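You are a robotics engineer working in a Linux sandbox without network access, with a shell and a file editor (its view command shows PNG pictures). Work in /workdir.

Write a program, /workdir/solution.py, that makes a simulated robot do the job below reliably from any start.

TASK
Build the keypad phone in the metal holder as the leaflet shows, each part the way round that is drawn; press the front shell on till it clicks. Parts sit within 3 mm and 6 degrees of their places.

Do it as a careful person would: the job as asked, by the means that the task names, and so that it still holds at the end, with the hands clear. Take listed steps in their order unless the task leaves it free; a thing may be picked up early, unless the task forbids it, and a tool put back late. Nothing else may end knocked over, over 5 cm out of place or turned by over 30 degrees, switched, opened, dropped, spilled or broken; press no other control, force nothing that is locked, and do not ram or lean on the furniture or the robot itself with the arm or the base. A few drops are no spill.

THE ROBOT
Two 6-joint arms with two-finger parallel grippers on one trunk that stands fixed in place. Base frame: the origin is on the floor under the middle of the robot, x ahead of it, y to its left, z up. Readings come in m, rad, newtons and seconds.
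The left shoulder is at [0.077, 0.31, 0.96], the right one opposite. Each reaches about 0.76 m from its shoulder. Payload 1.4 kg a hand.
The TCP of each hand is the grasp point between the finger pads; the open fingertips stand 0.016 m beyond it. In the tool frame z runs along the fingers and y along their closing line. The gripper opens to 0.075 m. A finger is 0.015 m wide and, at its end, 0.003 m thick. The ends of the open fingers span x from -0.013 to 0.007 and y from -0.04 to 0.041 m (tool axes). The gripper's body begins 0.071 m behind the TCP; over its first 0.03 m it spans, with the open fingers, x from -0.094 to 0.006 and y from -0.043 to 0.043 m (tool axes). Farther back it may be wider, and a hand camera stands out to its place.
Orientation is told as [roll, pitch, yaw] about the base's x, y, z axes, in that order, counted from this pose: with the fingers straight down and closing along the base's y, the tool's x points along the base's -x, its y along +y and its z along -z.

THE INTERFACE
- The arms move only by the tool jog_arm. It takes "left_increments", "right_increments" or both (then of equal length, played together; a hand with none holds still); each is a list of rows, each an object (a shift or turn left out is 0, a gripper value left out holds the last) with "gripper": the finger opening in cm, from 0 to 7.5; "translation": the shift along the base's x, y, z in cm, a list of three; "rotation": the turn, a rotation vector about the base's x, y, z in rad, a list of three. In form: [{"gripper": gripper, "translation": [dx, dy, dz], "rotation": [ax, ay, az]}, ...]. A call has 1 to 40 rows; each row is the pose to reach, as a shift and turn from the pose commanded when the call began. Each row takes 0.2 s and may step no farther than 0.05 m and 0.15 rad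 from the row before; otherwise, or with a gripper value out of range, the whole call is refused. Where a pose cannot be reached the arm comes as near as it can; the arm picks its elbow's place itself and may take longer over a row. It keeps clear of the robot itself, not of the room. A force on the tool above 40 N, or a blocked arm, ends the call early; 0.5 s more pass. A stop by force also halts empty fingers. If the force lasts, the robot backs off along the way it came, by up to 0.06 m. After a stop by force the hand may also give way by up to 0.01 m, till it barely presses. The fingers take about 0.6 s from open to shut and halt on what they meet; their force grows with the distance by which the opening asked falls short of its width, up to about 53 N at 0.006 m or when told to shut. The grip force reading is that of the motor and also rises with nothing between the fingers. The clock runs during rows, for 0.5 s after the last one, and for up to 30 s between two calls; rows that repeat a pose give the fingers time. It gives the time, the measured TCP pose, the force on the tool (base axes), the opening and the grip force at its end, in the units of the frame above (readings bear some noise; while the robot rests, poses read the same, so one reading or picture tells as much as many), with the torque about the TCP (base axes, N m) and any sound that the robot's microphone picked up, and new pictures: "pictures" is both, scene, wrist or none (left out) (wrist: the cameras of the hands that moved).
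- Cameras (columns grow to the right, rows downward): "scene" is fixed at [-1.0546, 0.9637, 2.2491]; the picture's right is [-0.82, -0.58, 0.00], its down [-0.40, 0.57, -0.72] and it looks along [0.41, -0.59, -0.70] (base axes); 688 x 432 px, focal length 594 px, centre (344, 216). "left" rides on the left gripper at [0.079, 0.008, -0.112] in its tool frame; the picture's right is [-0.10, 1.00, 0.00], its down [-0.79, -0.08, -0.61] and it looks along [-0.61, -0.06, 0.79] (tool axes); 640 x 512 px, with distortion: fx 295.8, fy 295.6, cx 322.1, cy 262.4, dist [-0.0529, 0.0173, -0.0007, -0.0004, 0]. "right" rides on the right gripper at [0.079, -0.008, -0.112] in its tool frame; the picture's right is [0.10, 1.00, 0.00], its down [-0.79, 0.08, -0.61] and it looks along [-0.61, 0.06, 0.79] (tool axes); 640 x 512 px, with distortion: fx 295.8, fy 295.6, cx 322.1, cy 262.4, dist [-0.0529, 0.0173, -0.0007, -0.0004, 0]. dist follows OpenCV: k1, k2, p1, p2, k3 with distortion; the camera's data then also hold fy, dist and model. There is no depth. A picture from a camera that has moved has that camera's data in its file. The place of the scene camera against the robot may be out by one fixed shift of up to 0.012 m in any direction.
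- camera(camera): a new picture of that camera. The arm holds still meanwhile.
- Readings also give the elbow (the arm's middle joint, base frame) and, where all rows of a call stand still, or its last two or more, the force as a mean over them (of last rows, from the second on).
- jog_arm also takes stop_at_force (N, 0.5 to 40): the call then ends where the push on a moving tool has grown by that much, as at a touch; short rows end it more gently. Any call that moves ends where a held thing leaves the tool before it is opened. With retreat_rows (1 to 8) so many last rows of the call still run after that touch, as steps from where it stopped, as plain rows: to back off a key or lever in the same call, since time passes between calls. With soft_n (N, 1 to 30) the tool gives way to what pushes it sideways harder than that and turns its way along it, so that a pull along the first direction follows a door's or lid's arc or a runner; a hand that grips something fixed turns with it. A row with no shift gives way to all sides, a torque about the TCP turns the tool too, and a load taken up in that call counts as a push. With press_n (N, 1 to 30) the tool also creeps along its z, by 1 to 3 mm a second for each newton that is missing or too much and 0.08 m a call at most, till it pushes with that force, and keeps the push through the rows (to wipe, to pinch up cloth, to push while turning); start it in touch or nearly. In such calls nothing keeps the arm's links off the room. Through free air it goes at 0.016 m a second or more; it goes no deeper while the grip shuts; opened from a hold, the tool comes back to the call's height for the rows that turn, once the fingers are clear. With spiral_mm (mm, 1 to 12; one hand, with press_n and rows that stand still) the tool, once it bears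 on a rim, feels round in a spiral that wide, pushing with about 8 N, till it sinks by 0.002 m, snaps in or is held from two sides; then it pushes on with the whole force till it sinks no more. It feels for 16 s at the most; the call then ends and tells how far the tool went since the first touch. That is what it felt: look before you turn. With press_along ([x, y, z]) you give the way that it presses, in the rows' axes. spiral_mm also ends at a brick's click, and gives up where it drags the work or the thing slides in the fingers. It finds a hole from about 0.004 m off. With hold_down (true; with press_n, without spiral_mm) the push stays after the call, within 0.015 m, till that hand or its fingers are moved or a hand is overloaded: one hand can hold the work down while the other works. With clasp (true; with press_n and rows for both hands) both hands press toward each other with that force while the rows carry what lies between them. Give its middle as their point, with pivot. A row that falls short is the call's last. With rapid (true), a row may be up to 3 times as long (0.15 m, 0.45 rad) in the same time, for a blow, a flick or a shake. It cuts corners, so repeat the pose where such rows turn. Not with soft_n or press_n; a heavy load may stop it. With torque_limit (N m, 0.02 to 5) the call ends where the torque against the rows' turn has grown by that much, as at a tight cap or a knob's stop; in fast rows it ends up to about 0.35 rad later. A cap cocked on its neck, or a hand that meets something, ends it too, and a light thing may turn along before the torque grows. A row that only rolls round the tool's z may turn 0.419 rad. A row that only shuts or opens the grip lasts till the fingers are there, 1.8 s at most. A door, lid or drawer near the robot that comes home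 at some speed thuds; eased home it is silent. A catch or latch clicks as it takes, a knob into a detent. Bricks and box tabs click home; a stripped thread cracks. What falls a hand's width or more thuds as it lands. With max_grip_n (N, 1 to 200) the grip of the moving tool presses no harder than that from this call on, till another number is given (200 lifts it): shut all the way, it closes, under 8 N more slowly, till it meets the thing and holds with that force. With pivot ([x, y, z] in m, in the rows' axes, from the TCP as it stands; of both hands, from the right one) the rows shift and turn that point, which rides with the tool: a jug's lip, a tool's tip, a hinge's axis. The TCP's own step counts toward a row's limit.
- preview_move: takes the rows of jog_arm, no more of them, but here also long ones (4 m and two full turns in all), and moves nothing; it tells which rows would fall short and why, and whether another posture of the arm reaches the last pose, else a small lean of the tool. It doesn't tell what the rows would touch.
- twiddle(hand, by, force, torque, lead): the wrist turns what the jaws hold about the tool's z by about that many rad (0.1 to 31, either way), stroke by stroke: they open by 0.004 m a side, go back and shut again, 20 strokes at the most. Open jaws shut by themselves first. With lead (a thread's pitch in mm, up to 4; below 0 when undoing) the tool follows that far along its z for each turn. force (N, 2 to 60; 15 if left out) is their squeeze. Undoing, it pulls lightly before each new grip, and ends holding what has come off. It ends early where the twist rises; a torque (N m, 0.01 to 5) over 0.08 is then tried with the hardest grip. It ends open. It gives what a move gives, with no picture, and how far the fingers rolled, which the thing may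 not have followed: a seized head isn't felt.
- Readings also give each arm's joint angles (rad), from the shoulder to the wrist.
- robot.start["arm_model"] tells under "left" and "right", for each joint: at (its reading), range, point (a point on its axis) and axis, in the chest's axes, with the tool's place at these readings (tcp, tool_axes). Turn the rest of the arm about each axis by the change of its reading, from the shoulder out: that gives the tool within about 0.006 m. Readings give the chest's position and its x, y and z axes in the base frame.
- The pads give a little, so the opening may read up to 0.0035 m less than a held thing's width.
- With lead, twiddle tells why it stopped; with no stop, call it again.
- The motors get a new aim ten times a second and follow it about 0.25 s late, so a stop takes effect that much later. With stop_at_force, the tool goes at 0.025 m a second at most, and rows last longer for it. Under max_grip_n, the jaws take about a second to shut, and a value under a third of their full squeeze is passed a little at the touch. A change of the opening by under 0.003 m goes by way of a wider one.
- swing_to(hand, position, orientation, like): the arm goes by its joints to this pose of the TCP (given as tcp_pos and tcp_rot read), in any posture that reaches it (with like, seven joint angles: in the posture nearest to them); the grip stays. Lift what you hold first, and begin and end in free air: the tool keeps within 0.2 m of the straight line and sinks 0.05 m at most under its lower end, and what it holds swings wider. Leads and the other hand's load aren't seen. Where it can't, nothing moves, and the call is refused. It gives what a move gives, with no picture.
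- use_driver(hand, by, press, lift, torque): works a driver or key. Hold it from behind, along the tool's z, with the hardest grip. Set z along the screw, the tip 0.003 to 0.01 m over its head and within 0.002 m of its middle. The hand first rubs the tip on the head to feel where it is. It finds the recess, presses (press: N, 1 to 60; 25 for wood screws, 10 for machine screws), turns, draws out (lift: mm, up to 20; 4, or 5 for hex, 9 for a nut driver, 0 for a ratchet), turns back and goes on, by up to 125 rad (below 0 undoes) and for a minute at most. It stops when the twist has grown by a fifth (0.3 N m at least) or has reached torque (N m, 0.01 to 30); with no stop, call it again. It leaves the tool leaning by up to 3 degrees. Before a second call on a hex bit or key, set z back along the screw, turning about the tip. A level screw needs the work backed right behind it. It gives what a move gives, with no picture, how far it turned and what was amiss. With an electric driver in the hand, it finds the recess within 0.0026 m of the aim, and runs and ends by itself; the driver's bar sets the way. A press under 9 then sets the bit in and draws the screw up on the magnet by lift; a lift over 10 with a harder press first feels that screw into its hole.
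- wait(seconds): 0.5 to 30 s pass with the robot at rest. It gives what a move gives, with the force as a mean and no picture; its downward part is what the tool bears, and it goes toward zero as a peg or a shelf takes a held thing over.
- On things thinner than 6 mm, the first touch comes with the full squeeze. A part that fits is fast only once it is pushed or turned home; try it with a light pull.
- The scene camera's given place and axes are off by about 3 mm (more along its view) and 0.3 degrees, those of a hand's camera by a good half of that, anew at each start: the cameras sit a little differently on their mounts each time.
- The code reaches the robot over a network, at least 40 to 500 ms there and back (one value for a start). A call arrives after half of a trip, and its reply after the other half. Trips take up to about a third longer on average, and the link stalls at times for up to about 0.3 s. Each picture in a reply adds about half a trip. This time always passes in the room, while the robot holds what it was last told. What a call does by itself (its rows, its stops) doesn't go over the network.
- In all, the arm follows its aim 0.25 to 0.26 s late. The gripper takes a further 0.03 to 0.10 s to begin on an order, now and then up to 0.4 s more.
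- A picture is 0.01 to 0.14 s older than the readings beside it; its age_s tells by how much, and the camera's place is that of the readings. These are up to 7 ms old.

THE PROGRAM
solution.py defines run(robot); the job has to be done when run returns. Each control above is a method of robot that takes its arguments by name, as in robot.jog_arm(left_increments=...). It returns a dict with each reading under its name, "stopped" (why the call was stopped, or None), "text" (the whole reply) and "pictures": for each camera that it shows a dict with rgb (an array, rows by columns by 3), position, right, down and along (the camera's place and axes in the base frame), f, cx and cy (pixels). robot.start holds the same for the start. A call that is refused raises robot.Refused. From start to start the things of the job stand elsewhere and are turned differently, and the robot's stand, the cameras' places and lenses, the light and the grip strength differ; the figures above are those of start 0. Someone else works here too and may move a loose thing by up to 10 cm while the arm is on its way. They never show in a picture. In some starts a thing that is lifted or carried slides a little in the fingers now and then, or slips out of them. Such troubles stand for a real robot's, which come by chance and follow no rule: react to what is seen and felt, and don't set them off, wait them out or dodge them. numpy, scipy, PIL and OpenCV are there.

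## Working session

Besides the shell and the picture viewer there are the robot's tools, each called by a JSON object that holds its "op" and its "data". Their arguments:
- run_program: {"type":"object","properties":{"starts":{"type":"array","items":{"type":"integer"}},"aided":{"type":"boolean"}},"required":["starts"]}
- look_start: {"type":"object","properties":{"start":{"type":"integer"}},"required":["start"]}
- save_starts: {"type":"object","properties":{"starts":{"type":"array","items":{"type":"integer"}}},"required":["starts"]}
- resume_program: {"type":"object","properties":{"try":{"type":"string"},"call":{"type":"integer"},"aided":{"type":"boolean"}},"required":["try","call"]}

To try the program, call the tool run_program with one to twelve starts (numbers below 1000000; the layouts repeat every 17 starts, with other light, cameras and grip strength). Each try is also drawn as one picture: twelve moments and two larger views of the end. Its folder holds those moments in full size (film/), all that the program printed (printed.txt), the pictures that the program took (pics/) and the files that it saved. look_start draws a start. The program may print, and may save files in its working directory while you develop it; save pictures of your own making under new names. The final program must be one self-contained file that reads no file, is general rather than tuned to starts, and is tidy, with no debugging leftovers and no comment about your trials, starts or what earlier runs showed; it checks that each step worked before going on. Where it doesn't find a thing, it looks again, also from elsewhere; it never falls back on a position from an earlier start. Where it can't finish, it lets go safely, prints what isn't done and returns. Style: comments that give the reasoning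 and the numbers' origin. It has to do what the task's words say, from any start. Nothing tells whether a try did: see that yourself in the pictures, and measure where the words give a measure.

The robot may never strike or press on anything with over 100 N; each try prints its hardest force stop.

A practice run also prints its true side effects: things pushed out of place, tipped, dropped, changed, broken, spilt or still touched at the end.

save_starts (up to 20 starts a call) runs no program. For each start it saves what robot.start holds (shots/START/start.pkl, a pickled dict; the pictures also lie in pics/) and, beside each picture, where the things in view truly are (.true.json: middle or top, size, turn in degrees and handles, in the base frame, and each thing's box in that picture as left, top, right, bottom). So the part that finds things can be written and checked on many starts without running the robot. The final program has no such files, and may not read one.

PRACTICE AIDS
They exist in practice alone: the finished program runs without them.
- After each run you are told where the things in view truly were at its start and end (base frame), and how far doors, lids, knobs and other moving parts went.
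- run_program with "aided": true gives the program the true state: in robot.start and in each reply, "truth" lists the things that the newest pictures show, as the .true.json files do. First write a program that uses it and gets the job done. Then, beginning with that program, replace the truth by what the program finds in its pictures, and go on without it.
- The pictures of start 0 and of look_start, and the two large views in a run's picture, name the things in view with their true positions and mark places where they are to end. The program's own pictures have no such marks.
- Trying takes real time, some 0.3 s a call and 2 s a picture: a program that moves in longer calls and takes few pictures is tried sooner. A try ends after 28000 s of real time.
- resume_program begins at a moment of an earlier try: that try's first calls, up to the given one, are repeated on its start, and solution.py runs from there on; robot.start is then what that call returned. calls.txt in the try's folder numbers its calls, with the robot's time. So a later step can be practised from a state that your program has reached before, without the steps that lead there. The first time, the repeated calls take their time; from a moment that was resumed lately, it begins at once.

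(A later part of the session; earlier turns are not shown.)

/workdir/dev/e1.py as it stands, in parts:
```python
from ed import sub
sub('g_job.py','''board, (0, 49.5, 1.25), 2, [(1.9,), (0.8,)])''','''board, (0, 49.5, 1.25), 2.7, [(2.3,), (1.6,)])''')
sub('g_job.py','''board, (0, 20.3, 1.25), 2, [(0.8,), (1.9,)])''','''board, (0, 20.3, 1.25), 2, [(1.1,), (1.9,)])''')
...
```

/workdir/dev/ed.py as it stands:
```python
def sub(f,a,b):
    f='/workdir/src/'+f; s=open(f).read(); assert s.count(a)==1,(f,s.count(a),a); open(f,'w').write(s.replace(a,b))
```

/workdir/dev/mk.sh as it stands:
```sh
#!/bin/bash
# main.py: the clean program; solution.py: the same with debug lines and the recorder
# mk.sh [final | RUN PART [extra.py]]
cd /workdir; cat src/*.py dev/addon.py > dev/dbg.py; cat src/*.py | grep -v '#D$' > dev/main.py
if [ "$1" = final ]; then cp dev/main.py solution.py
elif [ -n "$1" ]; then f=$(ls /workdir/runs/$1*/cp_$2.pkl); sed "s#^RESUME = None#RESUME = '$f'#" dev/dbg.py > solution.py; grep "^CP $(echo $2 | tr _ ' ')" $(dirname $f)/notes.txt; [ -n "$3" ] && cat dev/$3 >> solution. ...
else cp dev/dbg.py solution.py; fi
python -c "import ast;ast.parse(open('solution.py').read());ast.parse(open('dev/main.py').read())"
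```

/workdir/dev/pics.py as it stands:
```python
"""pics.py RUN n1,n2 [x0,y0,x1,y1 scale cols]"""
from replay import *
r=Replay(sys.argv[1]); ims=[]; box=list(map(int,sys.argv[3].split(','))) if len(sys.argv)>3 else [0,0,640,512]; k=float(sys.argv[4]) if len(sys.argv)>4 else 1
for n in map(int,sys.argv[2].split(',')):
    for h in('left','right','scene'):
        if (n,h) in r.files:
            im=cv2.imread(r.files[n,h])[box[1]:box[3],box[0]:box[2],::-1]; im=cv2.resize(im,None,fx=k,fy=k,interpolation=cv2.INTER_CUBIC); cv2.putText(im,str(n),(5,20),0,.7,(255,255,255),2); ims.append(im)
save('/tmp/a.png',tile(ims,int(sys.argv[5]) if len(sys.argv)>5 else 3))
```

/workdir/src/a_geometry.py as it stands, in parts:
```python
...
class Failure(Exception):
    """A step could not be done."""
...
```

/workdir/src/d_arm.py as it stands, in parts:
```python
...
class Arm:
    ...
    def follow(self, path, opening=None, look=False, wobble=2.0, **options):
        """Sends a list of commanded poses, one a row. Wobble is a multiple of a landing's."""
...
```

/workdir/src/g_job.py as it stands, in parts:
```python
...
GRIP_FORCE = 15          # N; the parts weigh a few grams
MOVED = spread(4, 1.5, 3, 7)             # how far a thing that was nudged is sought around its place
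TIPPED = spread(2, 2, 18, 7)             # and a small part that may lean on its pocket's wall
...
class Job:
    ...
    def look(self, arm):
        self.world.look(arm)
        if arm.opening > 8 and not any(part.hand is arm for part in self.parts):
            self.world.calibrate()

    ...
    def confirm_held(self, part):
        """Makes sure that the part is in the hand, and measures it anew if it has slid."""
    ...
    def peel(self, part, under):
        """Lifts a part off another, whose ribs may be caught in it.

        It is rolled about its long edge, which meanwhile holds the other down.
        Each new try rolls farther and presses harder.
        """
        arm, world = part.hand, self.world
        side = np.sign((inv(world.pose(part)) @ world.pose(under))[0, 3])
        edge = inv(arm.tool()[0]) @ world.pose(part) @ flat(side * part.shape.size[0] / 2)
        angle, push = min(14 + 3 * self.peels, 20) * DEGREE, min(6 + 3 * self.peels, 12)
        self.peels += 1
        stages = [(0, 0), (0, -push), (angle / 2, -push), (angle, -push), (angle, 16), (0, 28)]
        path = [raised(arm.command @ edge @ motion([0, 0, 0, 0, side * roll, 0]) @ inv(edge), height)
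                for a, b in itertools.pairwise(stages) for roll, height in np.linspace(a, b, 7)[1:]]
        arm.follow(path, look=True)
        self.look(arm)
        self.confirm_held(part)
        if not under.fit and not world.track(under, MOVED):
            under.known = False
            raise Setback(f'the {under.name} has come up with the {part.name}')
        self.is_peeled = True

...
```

{"op": "run_program", "data": {"starts": [217,205,213,211,214,218,215,212]}}

```text
start 217: the program ran to its end; ended at 760 s after 309 calls; force stops 0; side effects: none; picture: runs/045_start217/film.png
truly, at the start (base frame, m): rear shell middle [0.271, 0.03, 0.757], turned -108.0 degrees; small battery middle [0.265, 0.24, 0.755], turned 90.0 degrees; loudspeaker middle [0.345, 0.24, 0.755], turned 0.0 degrees; rear camera middle [0.4, 0.24, 0.755], turned -90.0 degrees; vibration motor middle [0.455, 0.24, 0.755], turned -90.0 degrees; torch module middle [0.415, 0.155, 0.755], turned 0.0 degrees; main board middle [0.25, -0.12, 0.754], turned -92.0 degrees; display module middle [0.227, -0.215, 0.754], turned 88.0 degrees; earpiece middle [0.302, -0.217, 0.754], turned -92.0 degrees; keypad middle [0.382, -0.22, 0.756], turned -92.0 degrees; front shell middle [0.399, -0.102, 0.75], turned -98.0 degrees; parts rest middle [0.355, 0.195, 0.746], turned -90.0 degrees; parts rest middle [0.329, -0.173, 0.746], turned -92.0 degrees; mended phone middle [0.305, -0.31, 0.748], turned -86.0 degrees; boxed charger middle [0.445, -0.31, 0.749], turned -95.0 degrees; leaflet middle [0.664, -0.068, 0.873], turned -88.0 degrees
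truly, at the end (base frame, m): rear shell middle [0.355, 0.03, 0.756], turned -90.0 degrees; main board middle [0.355, 0.03, 0.761], turned -90.0 degrees; display module middle [0.375, 0.03, 0.762], turned -90.0 degrees; earpiece middle [0.405, 0.03, 0.762], turned -90.0 degrees; keypad middle [0.326, 0.03, 0.764], turned -90.0 degrees; front shell middle [0.355, 0.03, 0.761], turned -90.0 degrees; brown mailer left inner wall middle [0.305, -0.431, 0.741], turned to -0.0 degrees (shut 90.0, open 0.0); brown mailer left wall top middle [0.305, -0.463, 0.741], turned to -0.0 degrees (shut 90.0, open 0.0); brown mailer left outer wall middle [0.305, -0.495, 0.741], turned to -0.0 degrees (shut 90.0, open 0.0); brown mailer left front ear middle [0.226, -0.505, 0.741], turned to -0.0 degrees (shut 90.0, open 0.0); mended phone middle [0.305, -0.31, 0.748], turned -86.0 degrees; brown mailer left back ear middle [0.384, -0.505, 0.741], turned to 0.0 degrees (shut 90.0, open 0.0); brown mailer middle [0.305, -0.615, 0.741], turned -90.0 degrees; boxed charger middle [0.445, -0.31, 0.749], turned -95.0 degrees; brown mailer front wall middle [0.225, -0.615, 0.741], turned to 0.0 degrees (shut 90.0, open 0.0); brown mailer left lid wing middle [0.465, -0.514, 0.741], turned to 0.0 degrees (shut 90.0, open 0.0)
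truly, parts that move: brown mailer left inner wall turns from 90 (shut) to 0 (open) degrees: -0 at the start, -0 to -0 on the way, -0 at the end; brown mailer left wall top turns from 90 (shut) to 0 (open) degrees: -0 at the start, -0 to -0 on the way, -0 at the end; brown mailer left outer wall turns from 90 (shut) to 0 (open) degrees: -0 at the start, -0 to -0 on the way, -0 at the end; brown mailer left front ear turns from 90 (shut) to 0 (open) degrees: -0 at the start, -0 to -0 on the way, -0 at the end; brown mailer left back ear turns from 90 (shut) to 0 (open) degrees: 0 at the start, 0 to 0 on the way, 0 at the end; brown mailer left lid wing turns from 90 (shut) to 0 (open) degrees: 0 at the start, 0 to 0 on the way, 0 at the end; brown mailer front wall turns from 90 (shut) to 0 (open) degrees: 0 at the start, 0 to 0 on the way, 0 at the end
The phone is built, and its front shell has clicked on.
real seconds 880

start 205: the program ran to its end; ended at 1171 s after 424 calls; force stops 0; side effects: none; picture: runs/045_start205/film.png
truly, at the start (base frame, m): rear shell middle [0.515, 0.049, 0.76], turned 103.0 degrees; small battery middle [0.421, 0.293, 0.755], turned 90.0 degrees; loudspeaker middle [0.501, 0.293, 0.755], turned 0.0 degrees; vibration motor middle [0.611, 0.292, 0.755], turned -90.0 degrees; torch module middle [0.571, 0.207, 0.755], turned 0.0 degrees; main board middle [0.421, -0.042, 0.754], turned -94.0 degrees; display module middle [0.394, -0.136, 0.754], turned 86.0 degrees; earpiece middle [0.469, -0.141, 0.754], turned -94.0 degrees; keypad middle [0.549, -0.147, 0.756], turned -94.0 degrees; front shell middle [0.575, -0.056, 0.75], turned -94.0 degrees; brown mailer left front ear middle [0.376,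 -0.455, 0.741], turned to -0.0 degrees (shut 90.0, open 0.0); brown mailer front wall middle [0.375, -0.565, 0.741], turned to 0.0 degrees (shut 90.0, open 0.0); brown mailer left outer wall middle [0.455, -0.445, 0.741], turned to -0.0 degrees (shut 90.0, open 0.0); brown mailer left wall top middle [0.455, -0.413, 0.741], turned to -0.0 degrees (shut 90.0, open 0.0); brown mailer left inner wall middle [0.455, -0.381, 0.741], turned to -0.0 degrees (shut 90.0, open 0.0); brown mailer middle [0.455, -0.565, 0.741], turned -90.0 degrees
truly, at the end (base frame, m): rear shell middle [0.505, 0.08, 0.756], turned -90.0 degrees; main board middle [0.506, 0.08, 0.761], turned -90.0 degrees; display module middle [0.526, 0.08, 0.762], turned -90.0 degrees; keypad middle [0.476, 0.08, 0.764], turned -90.0 degrees; front shell middle [0.505, 0.08, 0.761], turned -90.0 degrees; brown mailer left front ear middle [0.376, -0.455, 0.741], turned to -0.0 degrees (shut 90.0, open 0.0); brown mailer front wall middle [0.375, -0.565, 0.741], turned to 0.0 degrees (shut 90.0, open 0.0); brown mailer left wall top middle [0.455, -0.413, 0.741], turned to -0.0 degrees (shut 90.0, open 0.0); brown mailer left outer wall middle [0.455, -0.445, 0.741], turned to -0.0 degrees (shut 90.0, open 0.0); brown mailer left inner wall middle [0.455, -0.381, 0.741], turned to -0.0 degrees (shut 90.0, open 0.0); brown mailer middle [0.455, -0.565, 0.741], turned -90.0 degrees; mended phone middle [0.455, -0.26, 0.748], turned -86.0 degrees; brown mailer left back ear middle [0.534, -0.455, 0.741], turned to 0.0 degrees (shut 90.0, open 0.0); brown mailer right front ear middle [0.376, -0.675, 0.741], turned to -0.0 degrees (shut 90.0, open 0.0); brown mailer back wall middle [0.536, -0.565, 0.741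], turned to -0.0 degrees (shut 90.0, open 0.0); parts rest middle [0.511, 0.248, 0.746], turned -90.0 degrees
truly, parts that move: brown mailer left front ear turns from 90 (shut) to 0 (open) degrees: -0 at the start, -0 to -0 on the way, -0 at the end; brown mailer front wall turns from 90 (shut) to 0 (open) degrees: 0 at the start, 0 to 0 on the way, 0 at the end; brown mailer left outer wall turns from 90 (shut) to 0 (open) degrees: -0 at the start, -0 to -0 on the way, -0 at the end; brown mailer left wall top turns from 90 (shut) to 0 (open) degrees: -0 at the start, -0 to -0 on the way, -0 at the end; brown mailer left inner wall turns from 90 (shut) to 0 (open) degrees: -0 at the start, -0 to -0 on the way, -0 at the end; brown mailer left back ear turns from 90 (shut) to 0 (open) degrees: 0 at the start, 0 to 0 on the way, 0 at the end; brown mailer left lid wing turns from 90 (shut) to 0 (open) degrees: 0 at the start, 0 to 0 on the way, 0 at the end; brown mailer right front ear turns from 90 (shut) to 0 (open) degrees: -0 at the start, -0 to -0 on the way, -0 at the end
The phone is built, and its front shell has clicked on.
real seconds 1332

start 213: the program ran to its end; ended at 1241 s after 387 calls; force stops 0; side effects: none; picture: runs/045_start213/film.png
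truly, at the start (base frame, m): rear shell middle [0.462, -0.035, 0.759], turned -91.0 degrees; small battery middle [0.436, 0.175, 0.755], turned 92.0 degrees; loudspeaker middle [0.516, 0.178, 0.755], turned 2.0 degrees; rear camera middle [0.571, 0.179, 0.755], turned -88.0 degrees; vibration motor middle [0.626, 0.181, 0.755], turned -88.0 degrees; torch module middle [0.589, 0.095, 0.755], turned 2.0 degrees; main board middle [0.406, -0.147, 0.754], turned -89.0 degrees; display module middle [0.387, -0.242, 0.754], turned 91.0 degrees; earpiece middle [0.462, -0.241, 0.754], turned -89.0 degrees; keypad middle [0.542, -0.239, 0.756], turned -89.0 degrees; front shell middle [0.561, -0.147, 0.75], turned -89.0 degrees; parts rest middle [0.487, -0.195, 0.746], turned -89.0 degrees; mended phone middle [0.455, -0.36, 0.748], turned -86.0 degrees; parts rest middle [0.528, 0.133, 0.746], turned -88.0 degrees; boxed charger middle [0.595, -0.36, 0.749], turned -95.0 degrees; brown mailer left inner wall middle [0.455, -0.481, 0.741], turned to -0.0 degrees (shut 90.0, open 0.0)
truly, at the end (base frame, m): rear shell middle [0.505, -0.02, 0.756], turned -90.0 degrees; small battery middle [0.482, -0.02, 0.755], turned -90.0 degrees; loudspeaker middle [0.52, -0.019, 0.755], turned 90.0 degrees; rear camera middle [0.538, -0.01, 0.755], turned -90.0 degrees; vibration motor middle [0.538, -0.029, 0.755], turned -90.0 degrees; torch module middle [0.554, -0.019, 0.755], turned -90.0 degrees; main board middle [0.505, -0.02, 0.761], turned -90.0 degrees; display module middle [0.526, -0.019, 0.762], turned -90.0 degrees; keypad middle [0.476, -0.019, 0.764], turned -90.0 degrees; front shell middle [0.505, -0.02, 0.761], turned -90.0 degrees; brown mailer left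 front ear middle [0.376, -0.555, 0.741], turned to -0.0 degrees (shut 90.0, open 0.0); brown mailer left inner wall middle [0.455, -0.481, 0.741], turned to -0.0 degrees (shut 90.0, open 0.0); mended phone middle [0.455, -0.36, 0.748], turned -86.0 degrees; brown mailer left wall top middle [0.455, -0.513, 0.741], turned to -0.0 degrees (shut 90.0, open 0.0); brown mailer left outer wall middle [0.455, -0.545, 0.741], turned to -0.0 degrees (shut 90.0, open 0.0); brown mailer front wall middle [0.375, -0.665, 0.741], turned to 0.0 degrees (shut 90.0, open 0.0)
truly, parts that move: brown mailer left inner wall turns from 90 (shut) to 0 (open) degrees: -0 at the start, -0 to -0 on the way, -0 at the end; brown mailer left front ear turns from 90 (shut) to 0 (open) degrees: -0 at the start, -0 to -0 on the way, -0 at the end; brown mailer left wall top turns from 90 (shut) to 0 (open) degrees: -0 at the start, -0 to -0 on the way, -0 at the end; brown mailer left outer wall turns from 90 (shut) to 0 (open) degrees: -0 at the start, -0 to -0 on the way, -0 at the end; brown mailer left lid wing turns from 90 (shut) to 0 (open) degrees: 0 at the start, 0 to 0 on the way, 0 at the end; brown mailer front wall turns from 90 (shut) to 0 (open) degrees: 0 at the start, 0 to 0 on the way, 0 at the end; brown mailer right front ear turns from 90 (shut) to 0 (open) degrees: -0 at the start, -0 to -0 on the way, -0 at the end; brown mailer left back ear turns from 90 (shut) to 0 (open) degrees: 0 at the start, 0 to 0 on the way, 0 at the end
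Trying again: the rear shell has moved.
Trying again: the torch has slid in the fingers.
Trying again: the loudspeaker has slid in the fingers.
Trying again: the loudspeaker is not where it was.
The phone is built, and its front shell has clicked on.
real seconds 1362

start 211: the program ran to its end; ended at 1100 s after 390 calls; force stops 0; side effects: none; picture: runs/045_start211/film.png
truly, at the start (base frame, m): rear shell middle [0.413, 0.231, 0.758], turned 103.0 degrees; small battery middle [0.344, 0.324, 0.755], turned 94.0 degrees; loudspeaker middle [0.424, 0.329, 0.755], turned 4.0 degrees; torch module middle [0.5, 0.25, 0.755], turned 4.0 degrees; main board middle [0.409, 0.019, 0.754], turned -101.0 degrees; display module middle [0.371, -0.07, 0.754], turned 79.0 degrees; earpiece middle [0.445, -0.085, 0.754], turned -101.0 degrees; keypad middle [0.524, -0.1, 0.756], turned -101.0 degrees; front shell middle [0.545, 0.008, 0.75], turned 110.0 degrees; brown mailer left front ear middle [0.326, -0.405, 0.741], turned to -0.0 degrees (shut 90.0, open 0.0); brown mailer left outer wall middle [0.405, -0.395, 0.741], turned to -0.0 degrees (shut 90.0, open 0.0); brown mailer left wall top middle [0.405, -0.362, 0.741], turned to -0.0 degrees (shut 90.0, open 0.0); brown mailer front wall middle [0.325, -0.515, 0.741], turned to 0.0 degrees (shut 90.0, open 0.0); brown mailer left inner wall middle [0.405, -0.331, 0.741], turned to -0.0 degrees (shut 90.0, open 0.0); brown mailer middle [0.405, -0.515, 0.741], turned -90.0 degrees; brown mailer left back ear middle [0.484, -0.405, 0.741], turned to 0.0 degrees (shut 90.0, open 0.0)
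truly, at the end (base frame, m): rear shell middle [0.455, 0.13, 0.756], turned -90.0 degrees; display module middle [0.476, 0.129, 0.762], turned -90.0 degrees; keypad middle [0.427, 0.13, 0.764], turned -90.0 degrees; front shell middle [0.455, 0.13, 0.761], turned -90.0 degrees; brown mailer left front ear middle [0.326, -0.405, 0.741], turned to -0.0 degrees (shut 90.0, open 0.0); brown mailer front wall middle [0.325, -0.515, 0.741], turned to 0.0 degrees (shut 90.0, open 0.0); brown mailer left outer wall middle [0.405, -0.395, 0.741], turned to -0.0 degrees (shut 90.0, open 0.0); brown mailer left wall top middle [0.405, -0.362, 0.741], turned to -0.0 degrees (shut 90.0, open 0.0); brown mailer middle [0.405, -0.515, 0.741], turned -90.0 degrees; brown mailer left inner wall middle [0.405, -0.331, 0.741], turned to -0.0 degrees (shut 90.0, open 0.0); brown mailer right front ear middle [0.326, -0.625, 0.741], turned to -0.0 degrees (shut 90.0, open 0.0); parts rest middle [0.437, 0.285, 0.746], turned -86.0 degrees; brown mailer left back ear middle [0.484, -0.405, 0.741], turned to 0.0 degrees (shut 90.0, open 0.0); brown mailer back wall middle [0.486, -0.515, 0.741], turned to -0.0 degrees (shut 90.0, open 0.0); brown mailer right outer wall middle [0.405, -0.635, 0.741], turned to -0.0 degrees (shut 90.0, open 0.0); mended phone middle [0.405, -0.21, 0.748], turned -86.0 degrees
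truly, parts that move: brown mailer left front ear turns from 90 (shut) to 0 (open) degrees: -0 at the start, -0 to -0 on the way, -0 at the end; brown mailer left outer wall turns from 90 (shut) to 0 (open) degrees: -0 at the start, -0 to -0 on the way, -0 at the end; brown mailer left wall top turns from 90 (shut) to 0 (open) degrees: -0 at the start, -0 to -0 on the way, -0 at the end; brown mailer front wall turns from 90 (shut) to 0 (open) degrees: 0 at the start, 0 to 0 on the way, 0 at the end; brown mailer left inner wall turns from 90 (shut) to 0 (open) degrees: -0 at the start, -0 to -0 on the way, -0 at the end; brown mailer left back ear turns from 90 (shut) to 0 (open) degrees: 0 at the start, 0 to 0 on the way, 0 at the end; brown mailer right front ear turns from 90 (shut) to 0 (open) degrees: -0 at the start, -0 to -0 on the way, -0 at the end; brown mailer left lid wing turns from 90 (shut) to 0 (open) degrees: 0 at the start, 0 to 0 on the way, 0 at the end
Trying again: the fingers do not get down around the earpiece.
Trying again: the earpiece sits too deep in the fingers.
The phone is built, and its front shell has clicked on.
real seconds 1238

start 214: the program ran to its end; ended at 812 s after 284 calls; force stops 0; side effects: none; picture: runs/045_start214/film.png
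truly, at the start (base frame, m): rear shell middle [0.375, 0.131, 0.758], turned 166.0 degrees; small battery middle [0.315, 0.34, 0.755], turned 90.0 degrees; loudspeaker middle [0.395, 0.34, 0.755], turned 0.0 degrees; torch module middle [0.465, 0.255, 0.755], turned 0.0 degrees; main board middle [0.372, -0.01, 0.754], turned -85.0 degrees; display module middle [0.359, -0.106, 0.754], turned 95.0 degrees; earpiece middle [0.434, -0.1, 0.754], turned -85.0 degrees; keypad middle [0.514, -0.094, 0.756], turned -85.0 degrees; front shell middle [0.526, 0.0, 0.75], turned -85.0 degrees; parts rest middle [0.405, 0.295, 0.746], turned -90.0 degrees; brown mailer left front ear middle [0.276, -0.405, 0.741], turned to -0.0 degrees (shut 90.0, open 0.0); brown mailer left outer wall middle [0.355, -0.395, 0.741], turned to -0.0 degrees (shut 90.0, open 0.0); brown mailer left wall top middle [0.355, -0.363, 0.741], turned to -0.0 degrees (shut 90.0, open 0.0); brown mailer left inner wall middle [0.355, -0.331, 0.741], turned to -0.0 degrees (shut 90.0, open 0.0); brown mailer front wall middle [0.275, -0.515, 0.741], turned to 0.0 degrees (shut 90.0, open 0.0); brown mailer middle [0.355, -0.515, 0.741], turned -90.0 degrees
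truly, at the end (base frame, m): rear shell middle [0.405, 0.13, 0.756], turned -90.0 degrees; main board middle [0.405, 0.13, 0.761], turned -90.0 degrees; display module middle [0.425, 0.13, 0.762], turned -90.0 degrees; keypad middle [0.376, 0.13, 0.764], turned -90.0 degrees; front shell middle [0.405, 0.13, 0.761], turned -90.0 degrees; brown mailer left front ear middle [0.276, -0.405, 0.741], turned to -0.0 degrees (shut 90.0, open 0.0); brown mailer left outer wall middle [0.355, -0.395, 0.741], turned to -0.0 degrees (shut 90.0, open 0.0); brown mailer front wall middle [0.275, -0.515, 0.741], turned to 0.0 degrees (shut 90.0, open 0.0); brown mailer left wall top middle [0.355, -0.363, 0.741], turned to -0.0 degrees (shut 90.0, open 0.0); brown mailer middle [0.355, -0.515, 0.741], turned -90.0 degrees; brown mailer left inner wall middle [0.355, -0.331, 0.741], turned to -0.0 degrees (shut 90.0, open 0.0); brown mailer left back ear middle [0.434, -0.405, 0.741], turned to 0.0 degrees (shut 90.0, open 0.0); brown mailer back wall middle [0.436, -0.515, 0.741], turned to -0.0 degrees (shut 90.0, open 0.0); parts rest middle [0.405, 0.295, 0.746], turned -90.0 degrees; brown mailer right front ear middle [0.276, -0.625, 0.741], turned to -0.0 degrees (shut 90.0, open 0.0); brown mailer right outer wall middle [0.355, -0.635, 0.741], turned to -0.0 degrees (shut 90.0, open 0.0)
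truly, parts that move: brown mailer left front ear turns from 90 (shut) to 0 (open) degrees: -0 at the start, -0 to -0 on the way, -0 at the end; brown mailer left outer wall turns from 90 (shut) to 0 (open) degrees: -0 at the start, -0 to -0 on the way, -0 at the end; brown mailer left wall top turns from 90 (shut) to 0 (open) degrees: -0 at the start, -0 to -0 on the way, -0 at the end; brown mailer left inner wall turns from 90 (shut) to 0 (open) degrees: -0 at the start, -0 to -0 on the way, -0 at the end; brown mailer front wall turns from 90 (shut) to 0 (open) degrees: 0 at the start, 0 to 0 on the way, 0 at the end; brown mailer back wall turns from 90 (shut) to 0 (open) degrees: -0 at the start, -0 to -0 on the way, -0 at the end; brown mailer left lid wing turns from 90 (shut) to 0 (open) degrees: 0 at the start, 0 to 0 on the way, 0 at the end; brown mailer right front ear turns from 90 (shut) to 0 (open) degrees: -0 at the start, -0 to -0 on the way, -0 at the end
Trying again: the front shell is not where it was.
The phone is built, and its front shell has clicked on.
real seconds 918

start 218: the program ran to its end; ended at 215 s after 67 calls; force stops 0; side effects: none; picture: runs/045_start218/film.png
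truly, at the start (base frame, m): rear shell middle [0.311, -0.122, 0.758], turned -137.0 degrees; small battery middle [0.3, 0.171, 0.755], turned 92.0 degrees; loudspeaker middle [0.38, 0.174, 0.755], turned 2.0 degrees; rear camera middle [0.435, 0.176, 0.755], turned -88.0 degrees; vibration motor middle [0.49, 0.178, 0.755], turned -88.0 degrees; torch module middle [0.453, 0.091, 0.755], turned 2.0 degrees; main board middle [0.296, -0.154, 0.754], turned -88.0 degrees; display module middle [0.28, -0.249, 0.754], turned 92.0 degrees; earpiece middle [0.355, -0.247, 0.754], turned -88.0 degrees; keypad middle [0.435, -0.244, 0.756], turned -88.0 degrees; front shell middle [0.468, -0.18, 0.75], turned 97.0 degrees; parts rest middle [0.378, -0.201, 0.746], turned -88.0 degrees; mended phone middle [0.305, -0.36, 0.748], turned -86.0 degrees; boxed charger middle [0.445, -0.36, 0.749], turned -95.0 degrees; parts rest middle [0.392, 0.129, 0.746], turned -88.0 degrees; brown mailer left inner wall middle [0.305, -0.481, 0.741], turned to -0.0 degrees (shut 90.0, open 0.0)
truly, at the end (base frame, m): rear shell middle [0.318, -0.118, 0.76], turned -132.0 degrees; small battery middle [0.3, 0.171, 0.755], turned 92.0 degrees; main board middle [0.306, -0.151, 0.754], turned -83.0 degrees; display module middle [0.28, -0.249, 0.754], turned 92.0 degrees; earpiece middle [0.355, -0.247, 0.754], turned -88.0 degrees; keypad middle [0.435, -0.244, 0.756], turned -88.0 degrees; front shell middle [0.468, -0.18, 0.75], turned 97.0 degrees; mended phone middle [0.305, -0.36, 0.748], turned -86.0 degrees; brown mailer left inner wall middle [0.305, -0.481, 0.741], turned to -0.0 degrees (shut 90.0, open 0.0); brown mailer left wall top middle [0.305, -0.513, 0.741],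 turned to -0.0 degrees (shut 90.0, open 0.0); brown mailer left outer wall middle [0.305, -0.545, 0.741], turned to -0.0 degrees (shut 90.0, open 0.0); brown mailer left front ear middle [0.226, -0.555, 0.741], turned to -0.0 degrees (shut 90.0, open 0.0); brown mailer left back ear middle [0.384, -0.555, 0.741], turned to 0.0 degrees (shut 90.0, open 0.0); boxed charger middle [0.445, -0.36, 0.749], turned -95.0 degrees; brown mailer left lid wing middle [0.465, -0.564, 0.741], turned to 0.0 degrees (shut 90.0, open 0.0); brown mailer middle [0.305, -0.665, 0.741], turned -90.0 degrees
truly, parts that move: brown mailer left inner wall turns from 90 (shut) to 0 (open) degrees: -0 at the start, -0 to -0 on the way, -0 at the end; brown mailer left wall top turns from 90 (shut) to 0 (open) degrees: -0 at the start, -0 to -0 on the way, -0 at the end; brown mailer left outer wall turns from 90 (shut) to 0 (open) degrees: -0 at the start, -0 to -0 on the way, -0 at the end; brown mailer left front ear turns from 90 (shut) to 0 (open) degrees: -0 at the start, -0 to -0 on the way, -0 at the end; brown mailer left back ear turns from 90 (shut) to 0 (open) degrees: 0 at the start, 0 to 0 on the way, 0 at the end; brown mailer left lid wing turns from 90 (shut) to 0 (open) degrees: 0 at the start, 0 to 0 on the way, 0 at the end
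Trying again: stopped in row 11 (right hand): the held thing left the tool; the commanded pose is now the measured one.
Trying again: the rear shell is not where it was.
Trying again: the main board has come up with the rear shell.
Trying again: the main board has come up with the rear shell.
Giving up: the rear shell is jammed in the part under it, and is left rather than forced. Not done: fitting the rear shell, fitting the battery, fitting the torch, fitting the loudspeaker, fitting the motor, fitting the rear camera, fitting the main board, fitting the earpiece, fitting the display, fitting the keypad, fitting the front shell, pressing the front shell on.
real seconds 258

start 215: the program ran to its end; ended at 834 s after 287 calls; force stops 0; side effects: none; picture: runs/045_start215/film.png
truly, at the start (base frame, m): rear shell middle [0.465, -0.03, 0.76], turned 179.0 degrees; small battery middle [0.288, 0.185, 0.755], turned 92.0 degrees; loudspeaker middle [0.368, 0.187, 0.755], turned 2.0 degrees; rear camera middle [0.423, 0.189, 0.755], turned -88.0 degrees; vibration motor middle [0.478, 0.191, 0.755], turned -88.0 degrees; torch module middle [0.441, 0.105, 0.755], turned 2.0 degrees; main board middle [0.314, -0.145, 0.754], turned -94.0 degrees; display module middle [0.287, -0.239, 0.754], turned 86.0 degrees; earpiece middle [0.362, -0.244, 0.754], turned -94.0 degrees; keypad middle [0.442, -0.25, 0.756], turned -94.0 degrees; front shell middle [0.468, -0.159, 0.75], turned -94.0 degrees; brown mailer left front ear middle [0.276, -0.555, 0.741], turned to -0.0 degrees (shut 90.0, open 0.0); brown mailer left inner wall middle [0.355, -0.481, 0.741], turned to -0.0 degrees (shut 90.0, open 0.0); brown mailer left wall top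 middle [0.355, -0.513, 0.741], turned to -0.0 degrees (shut 90.0, open 0.0); brown mailer left outer wall middle [0.355, -0.545, 0.741], turned to -0.0 degrees (shut 90.0, open 0.0); mended phone middle [0.355, -0.36, 0.748], turned -86.0 degrees
truly, at the end (base frame, m): rear shell middle [0.405, -0.02, 0.756], turned -90.0 degrees; small battery middle [0.382, -0.02, 0.755], turned -90.0 degrees; loudspeaker middle [0.42, -0.02, 0.755], turned 90.0 degrees; rear camera middle [0.438, -0.01, 0.755], turned -90.0 degrees; vibration motor middle [0.438, -0.03, 0.755], turned -90.0 degrees; torch module middle [0.453, -0.02, 0.755], turned 90.0 degrees; main board middle [0.405, -0.02, 0.761], turned -90.0 degrees; display module middle [0.425, -0.019, 0.762], turned -90.0 degrees; keypad middle [0.376, -0.019, 0.764], turned -90.0 degrees; front shell middle [0.405, -0.02, 0.761], turned -90.0 degrees; mended phone middle [0.355, -0.36, 0.748], turned -86.0 degrees; brown mailer left inner wall middle [0.355, -0.481, 0.741], turned to -0.0 degrees (shut 90.0, open 0.0); brown mailer left wall top middle [0.355, -0.513, 0.741], turned to -0.0 degrees (shut 90.0, open 0.0); brown mailer left front ear middle [0.276, -0.555, 0.741], turned to -0.0 degrees (shut 90.0, open 0.0); brown mailer left outer wall middle [0.355, -0.545, 0.741], turned to -0.0 degrees (shut 90.0, open 0.0); brown mailer left back ear middle [0.434, -0.555, 0.741], turned to 0.0 degrees (shut 90.0, open 0.0)
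truly, parts that move: brown mailer left front ear turns from 90 (shut) to 0 (open) degrees: -0 at the start, -0 to -0 on the way, -0 at the end; brown mailer left inner wall turns from 90 (shut) to 0 (open) degrees: -0 at the start, -0 to -0 on the way, -0 at the end; brown mailer left wall top turns from 90 (shut) to 0 (open) degrees: -0 at the start, -0 to -0 on the way, -0 at the end; brown mailer left outer wall turns from 90 (shut) to 0 (open) degrees: -0 at the start, -0 to -0 on the way, -0 at the end; brown mailer left back ear turns from 90 (shut) to 0 (open) degrees: 0 at the start, 0 to 0 on the way, 0 at the end; brown mailer left lid wing turns from 90 (shut) to 0 (open) degrees: 0 at the start, 0 to 0 on the way, 0 at the end; brown mailer front wall turns from 90 (shut) to 0 (open) degrees: 0 at the start, 0 to 0 on the way, 0 at the end; brown mailer back wall turns from 90 (shut) to 0 (open) degrees: -0 at the start, -0 to -0 on the way, -0 at the end
The phone is built, and its front shell has clicked on.
real seconds 988

start 212: the program ran to its end; ended at 1212 s after 407 calls; force stops 0; side effects: none; picture: runs/045_start212/film.png
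truly, at the start (base frame, m): rear shell middle [0.439, -0.028, 0.757], turned 82.0 degrees; small battery middle [0.365, 0.14, 0.755], turned 90.0 degrees; loudspeaker middle [0.445, 0.14, 0.755], turned 0.0 degrees; rear camera middle [0.5, 0.14, 0.755], turned -90.0 degrees; vibration motor middle [0.555, 0.14, 0.755], turned -90.0 degrees; torch module middle [0.515, 0.055, 0.755], turned 0.0 degrees; main board middle [0.408, -0.218, 0.754], turned -93.0 degrees; display module middle [0.383, -0.311, 0.754], turned 87.0 degrees; keypad middle [0.538, -0.32, 0.756], turned -93.0 degrees; front shell middle [0.563, -0.229, 0.75], turned -93.0 degrees; parts rest middle [0.485, -0.272, 0.746], turned -93.0 degrees; mended phone middle [0.405, -0.41, 0.748], turned -86.0 degrees; boxed charger middle [0.545, -0.41, 0.749], turned -95.0 degrees; brown mailer left inner wall middle [0.405, -0.531, 0.741], turned to -0.0 degrees (shut 90.0, open 0.0); parts rest middle [0.455, 0.095, 0.746], turned -90.0 degrees; brown mailer left wall top middle [0.405, -0.563, 0.741], turned to -0.0 degrees (shut 90.0, open 0.0)
truly, at the end (base frame, m): rear shell middle [0.455, -0.07, 0.756], turned -90.0 degrees; small battery middle [0.432, -0.07, 0.755], turned -90.0 degrees; loudspeaker middle [0.47, -0.07, 0.755], turned 90.0 degrees; rear camera middle [0.488, -0.06, 0.755], turned -90.0 degrees; vibration motor middle [0.487, -0.079, 0.755], turned -89.0 degrees; torch module middle [0.504, -0.07, 0.755], turned 90.0 degrees; main board middle [0.455, -0.069, 0.761], turned -90.0 degrees; display module middle [0.475, -0.069, 0.762], turned -90.0 degrees; earpiece middle [0.505, -0.069, 0.762], turned -90.0 degrees; keypad middle [0.426, -0.069, 0.764], turned -90.0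 degrees; front shell middle [0.455, -0.07, 0.761], turned -90.0 degrees; mended phone middle [0.405, -0.41, 0.748], turned -86.0 degrees; brown mailer left inner wall middle [0.405, -0.531, 0.741], turned to -0.0 degrees (shut 90.0, open 0.0); brown mailer left front ear middle [0.326, -0.605, 0.741], turned to -0.0 degrees (shut 90.0, open 0.0); brown mailer left wall top middle [0.405, -0.563, 0.741], turned to -0.0 degrees (shut 90.0, open 0.0); brown mailer left outer wall middle [0.405, -0.595, 0.741], turned to -0.0 degrees (shut 90.0, open 0.0)
truly, parts that move: brown mailer left inner wall turns from 90 (shut) to 0 (open) degrees: -0 at the start, -0 to -0 on the way, -0 at the end; brown mailer left wall top turns from 90 (shut) to 0 (open) degrees: -0 at the start, -0 to -0 on the way, -0 at the end; brown mailer left outer wall turns from 90 (shut) to 0 (open) degrees: -0 at the start, -0 to -0 on the way, -0 at the end; brown mailer left back ear turns from 90 (shut) to 0 (open) degrees: 0 at the start, 0 to 0 on the way, 0 at the end; brown mailer front wall turns from 90 (shut) to 0 (open) degrees: 0 at the start, 0 to 0 on the way, 0 at the end; brown mailer left front ear turns from 90 (shut) to 0 (open) degrees: -0 at the start, -0 to -0 on the way, -0 at the end
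The phone is built, and its front shell has clicked on.
real seconds 1344
```

```bash
cd /workdir; for r in 045_start218 038_start48 037_start31; do echo "== $r"; sed -n '/^CP rear shell/,/^CP battery/p' runs/$r/notes.txt | grep -v " go \|hover\|down\| at " | cut -d'|' -f1 | cut -c1-140 | head -30; done; cat runs/019_start14/printed.txt runs/020_start14/printed.txt | cut -c1-150
```

```text
== 045_start218
CP rear shell call 16
[18 62s r] PLAN rear shell right lean 10 tip 1.4 width 52.0 gaps (2.5, 4.5) to holder 0 yaw -48 cost 2.1 
[24 83s r] crept [0.63 0.1  0.73] 
[24 83s r] shut 51.0 52.0 14.0 
Trying again: stopped in row 11 (right hand): the held thing left the tool; the commanded pose is now the measured one.
[31 95s r] PLAN rear shell right lean 10 tip 0.6 width 52.0 gaps (4.5, 4.5) to holder 0 yaw -49 cost 0.5 
[32 100s r] found rear shell [ 320.18 -109.94  753.23] -133.0 3.1 {'outline': np.float64(0.9596774193548387), 'rim': np.float64(0.9741379310
Trying again: the rear shell is not where it was.
[35 108s r] PLAN rear shell left lean 20 tip 0.6 width 52.0 gaps (2.5, 4.5) to holder 0 yaw -43 cost 1.6 
[43 137s l] crept [1.33 0.43 0.57] 
[43 137s l] shut 51.3 52.0 14.0 
[44 144s l] slid [-0.36 -0.92 -0.8  -0.22 -0.01  0.02] 0 
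Trying again: the main board has come up with the rear shell.
[47 154s l] TOUCH [-0.68  0.4   0.01 -1.06] [-1.4, -0.7, 2.8] 
[52 159s l] PLAN rear shell left lean 15 tip 0.6 width 52.0 gaps (4.5, 4.5) to holder 0 yaw -42 cost 0.8 
[53 166s l] found main board [ 309.37 -147.59  752.28] -83.6 1.6 {'outline': np.float64(0.9411764705882353), 'dots': np.float64(0.9722222222
[59 183s l] crept [0.7  0.25 0.01] 
[59 183s l] shut 51.5 52.0 14.0 
[60 190s l] slid [ 0.08  0.81 -2.46 -0.24 -0.01  0.02] 0 
Trying again: the main board has come up with the rear shell.
[63 202s l] TOUCH [-1.95 -1.28 -1.44 -2.11] [-0.4, 0.7, 1.5] 
Giving up: the rear shell is jammed in the part under it, and is left rather than forced. Not done: fitting the rear shell, fitting the batt
== 038_start48
CP rear shell call 19
[22 83s l] PLAN rear shell right lean 10 tip 1.4 width 52.0 gaps (2.5, 4.5) to holder 0 yaw -48 cost 2.1 
[29 110s r] crept [0.93 0.14 0.16] 
[29 110s r] shut 51.4 52.0 14.5 
[30 117s r] slid [-0.13  0.42  2.07  0.05 -0.03  0.01] 0 
[30 117s r] lifted 51.2 [-0.01 -0.75  2.1  -0.03  0.05  0.01] [-0.15 -0.45  2.24  0.02 -0.03  0.01] 
[34 134s r] sunk 
[35 139s r] rubbed 
[40 151s r] SEAT rear shell [ 0.13 -0.38  0.48] 0.41 [0.72 0.33 0.25 0.64] 
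CP battery call 40
== 037_start31
CP rear shell call 17
[19 57s r] PLAN rear shell right lean 10 tip 1.4 width 52.0 gaps (2.5, 4.5) to holder 0 yaw -48 cost 2.1 
[26 79s r] crept [1.14 0.2  0.15] 
[26 79s r] shut 51.5 52.0 14.4 
[27 86s r] slid [-0.11  0.89  2.    0.05 -0.04  0.01] 0 
[27 86s r] lifted 51.5 [ 0.34 -0.78  1.95 -0.04  0.05  0.01] [-0.14 -0.19  2.15  0.02 -0.04  0.01] 
[32 104s r] sunk 
[33 108s r] rubbed 
[38 117s r] SEAT rear shell [-0.02 -0.13  0.29] 0.22 [ 0.65  0.46 -0.07  0.12] 
CP battery call 38
Giving up: stop. Not done: fitting the rear shell, fitting the battery, fitting the torch, fitting the loudspeaker, fitting the motor, fitting the rea
real seconds 132cat: runs/019_start14/printed.txt: No such file or directory
```

```bash
cd /workdir/dev; rm -f /tmp/a.png; python pics.py 045_start218 19,20,25,32,53,60 180,90,470,310 1.8 3; ls -la /tmp/a.png
```

```text
-rw-r--r-- 1 agent agent 1557588 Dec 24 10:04 /tmp/a.png
```

View /tmp/a.png

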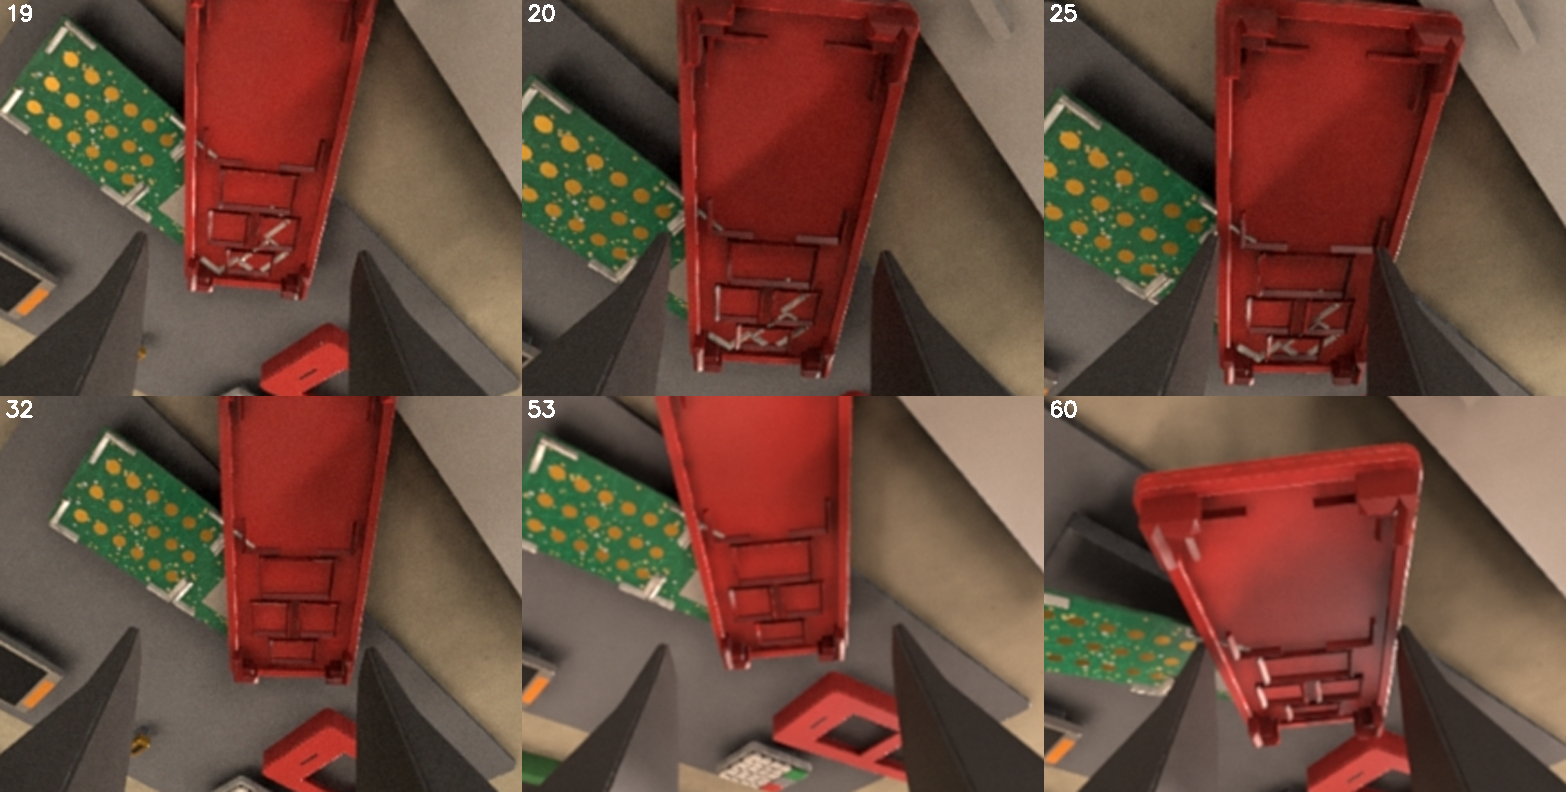

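```bash
cd /workdir/dev; python - <<'E'
from ed import sub
sub('g_job.py', '''        arm.follow(path, look=True)
        self.look(arm)
        self.confirm_held(part)
        if not under.fit''', '''        arm.follow(path, 0, look=True, max_grip_n=FULL_GRIP)
        self.look(arm)
        self.confirm_held(part)
        if not under.fit''')
sub('g_job.py', '''MOVED = spread''', '''FULL_GRIP = 200          # lifts that limit
MOVED = spread''')
E
cat > x_only.py <<'E'

_install = Job.install
def install(self, part):
    if part is not self.rear: raise Failure('stop')
    _install(self, part)
Job.install = install
E
cd ..; bash dev/mk.sh 045_start218 rear_shell x_only.py
```

```text
CP rear shell call 16
```

{"op": "resume_program", "data": {"try": "045_start218", "call": 16}}

```text
start 218: the program ran to its end; ended at 137 s after 22 calls; force stops 0; side effects: none; picture: runs/046_start218/film.png
truly, at the start (base frame, m): rear shell middle [0.311, -0.122, 0.758], turned -137.0 degrees; small battery middle [0.3, 0.171, 0.755], turned 92.0 degrees; loudspeaker middle [0.38, 0.174, 0.755], turned 2.0 degrees; rear camera middle [0.435, 0.176, 0.755], turned -88.0 degrees; vibration motor middle [0.49, 0.178, 0.755], turned -88.0 degrees; torch module middle [0.453, 0.091, 0.755], turned 2.0 degrees; main board middle [0.296, -0.154, 0.754], turned -88.0 degrees; display module middle [0.28, -0.249, 0.754], turned 92.0 degrees; earpiece middle [0.355, -0.247, 0.754], turned -88.0 degrees; keypad middle [0.435, -0.244, 0.756], turned -88.0 degrees; front shell middle [0.468, -0.18, 0.75], turned 97.0 degrees; parts rest middle [0.378, -0.201, 0.746], turned -88.0 degrees; mended phone middle [0.305, -0.36, 0.748], turned -86.0 degrees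; boxed charger middle [0.445, -0.36, 0.749], turned -95.0 degrees; parts rest middle [0.392, 0.129, 0.746], turned -88.0 degrees; brown mailer left inner wall middle [0.305, -0.481, 0.741], turned to -0.0 degrees (shut 90.0, open 0.0)
truly, at the end (base frame, m): rear shell middle [0.355, -0.02, 0.756], turned -90.0 degrees; small battery middle [0.3, 0.171, 0.755], turned 92.0 degrees; loudspeaker middle [0.38, 0.174, 0.755], turned 2.0 degrees; rear camera middle [0.435, 0.176, 0.755], turned -88.0 degrees; vibration motor middle [0.49, 0.178, 0.755], turned -88.0 degrees; torch module middle [0.453, 0.091, 0.755], turned 2.0 degrees; main board middle [0.297, -0.152, 0.754], turned -88.0 degrees; display module middle [0.28, -0.249, 0.754], turned 92.0 degrees; earpiece middle [0.355, -0.247, 0.754], turned -88.0 degrees; keypad middle [0.435, -0.244, 0.756], turned -88.0 degrees; front shell middle [0.469, -0.18, 0.75], turned 97.0 degrees; mended phone middle [0.305, -0.36, 0.748], turned -86.0 degrees; brown mailer left inner wall middle [0.305, -0.481, 0.741], turned to -0.0 degrees (shut 90.0, open 0.0); brown mailer left wall top middle [0.305, -0.513, 0.741], turned to -0.0 degrees (shut 90.0, open 0.0); brown mailer left outer wall middle [0.305, -0.545, 0.741], turned to -0.0 degrees (shut 90.0, open 0.0); brown mailer left front ear middle [0.226, -0.555, 0.741], turned to -0.0 degrees (shut 90.0, open 0.0)
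truly, parts that move: brown mailer left inner wall turns from 90 (shut) to 0 (open) degrees: -0 at the start, -0 to -0 on the way, -0 at the end; brown mailer left wall top turns from 90 (shut) to 0 (open) degrees: -0 at the start, -0 to -0 on the way, -0 at the end; brown mailer left outer wall turns from 90 (shut) to 0 (open) degrees: -0 at the start, -0 to -0 on the way, -0 at the end; brown mailer left front ear turns from 90 (shut) to 0 (open) degrees: -0 at the start, -0 to -0 on the way, -0 at the end; brown mailer left back ear turns from 90 (shut) to 0 (open) degrees: 0 at the start, 0 to 0 on the way, 0 at the end
resumed 61.9 61.9 [0.2 0.2 0. ]
Giving up: stop. Not done: fitting the battery, fitting the torch, fitting the loudspeaker, fitting the motor, fitting the rear camera, fitting the main board, fitting the earpiece, fitting the display, fitting the keypad, fitting the front shell, pressing the front shell on.
real seconds 69
```

```bash
cd /workdir; bash dev/mk.sh 038_start33 rear_shell x_only.py
```

```text
CP rear shell call 19
```

{"op": "resume_program", "data": {"try": "038_start33", "call": 19}}

```text
start 33: the program ran to its end; ended at 198 s after 43 calls; force stops 0; side effects: none; picture: runs/047_start33/film.png
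truly, at the start (base frame, m): rear shell middle [0.46, -0.114, 0.758], turned -177.0 degrees; small battery middle [0.401, 0.167, 0.755], turned 92.0 degrees; loudspeaker middle [0.481, 0.17, 0.755], turned 2.0 degrees; rear camera middle [0.536, 0.172, 0.755], turned -88.0 degrees; vibration motor middle [0.591, 0.174, 0.755], turned -88.0 degrees; torch module middle [0.554, 0.088, 0.755], turned 2.0 degrees; main board middle [0.43, -0.135, 0.754], turned -90.0 degrees; display module middle [0.41, -0.23, 0.754], turned 90.0 degrees; earpiece middle [0.485, -0.23, 0.754], turned -90.0 degrees; keypad middle [0.565, -0.23, 0.756], turned -90.0 degrees; front shell middle [0.574, -0.169, 0.75], turned 93.0 degrees; parts rest middle [0.51, -0.185, 0.746], turned -90.0 degrees; mended phone middle [0.455, -0.36, 0.748], turned -86.0 degrees; boxed charger middle [0.595, -0.36, 0.749], turned -95.0 degrees; brown mailer left inner wall middle [0.455, -0.481, 0.741], turned to -0.0 degrees (shut 90.0, open 0.0); brown mailer left wall top middle [0.455, -0.513, 0.741], turned to -0.0 degrees (shut 90.0, open 0.0)
truly, at the end (base frame, m): rear shell middle [0.505, -0.02, 0.756], turned -90.0 degrees; vibration motor middle [0.591, 0.174, 0.755], turned -88.0 degrees; torch module middle [0.554, 0.088, 0.755], turned 2.0 degrees; main board middle [0.524, -0.052, 0.752], turned -4.0 degrees; display module middle [0.41, -0.23, 0.754], turned 90.0 degrees; earpiece middle [0.485, -0.23, 0.754], turned -90.0 degrees; keypad middle [0.565, -0.23, 0.756], turned -90.0 degrees; front shell middle [0.574, -0.169, 0.75], turned 93.0 degrees; brown mailer left front ear middle [0.376, -0.555, 0.741], turned to -0.0 degrees (shut 90.0, open 0.0); mended phone middle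 [0.455, -0.36, 0.748], turned -86.0 degrees; brown mailer left inner wall middle [0.455, -0.481, 0.741], turned to -0.0 degrees (shut 90.0, open 0.0); brown mailer left wall top middle [0.455, -0.513, 0.741], turned to -0.0 degrees (shut 90.0, open 0.0); brown mailer left outer wall middle [0.455, -0.545, 0.741], turned to -0.0 degrees (shut 90.0, open 0.0); brown mailer front wall middle [0.375, -0.665, 0.741], turned to 0.0 degrees (shut 90.0, open 0.0); brown mailer left back ear middle [0.534, -0.555, 0.741], turned to 0.0 degrees (shut 90.0, open 0.0); brown mailer middle [0.455, -0.665, 0.741], turned -90.0 degrees
truly, parts that move: brown mailer left inner wall turns from 90 (shut) to 0 (open) degrees: -0 at the start, -0 to -0 on the way, -0 at the end; brown mailer left wall top turns from 90 (shut) to 0 (open) degrees: -0 at the start, -0 to -0 on the way, -0 at the end; brown mailer left front ear turns from 90 (shut) to 0 (open) degrees: -0 at the start, -0 to -0 on the way, -0 at the end; brown mailer left outer wall turns from 90 (shut) to 0 (open) degrees: -0 at the start, -0 to -0 on the way, -0 at the end; brown mailer front wall turns from 90 (shut) to 0 (open) degrees: 0 at the start, 0 to 0 on the way, 0 at the end; brown mailer left back ear turns from 90 (shut) to 0 (open) degrees: 0 at the start, 0 to 0 on the way, 0 at the end
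resumed 66.3 66.3 [-0.3  0.2  0. ]
Trying again: the main board has come up with the rear shell.
Giving up: stop. Not done: fitting the battery, fitting the torch, fitting the loudspeaker, fitting the motor, fitting the rear camera, fitting the main board, fitting the earpiece, fitting the display, fitting the keypad, fitting the front shell, pressing the front shell on.
real seconds 133
```

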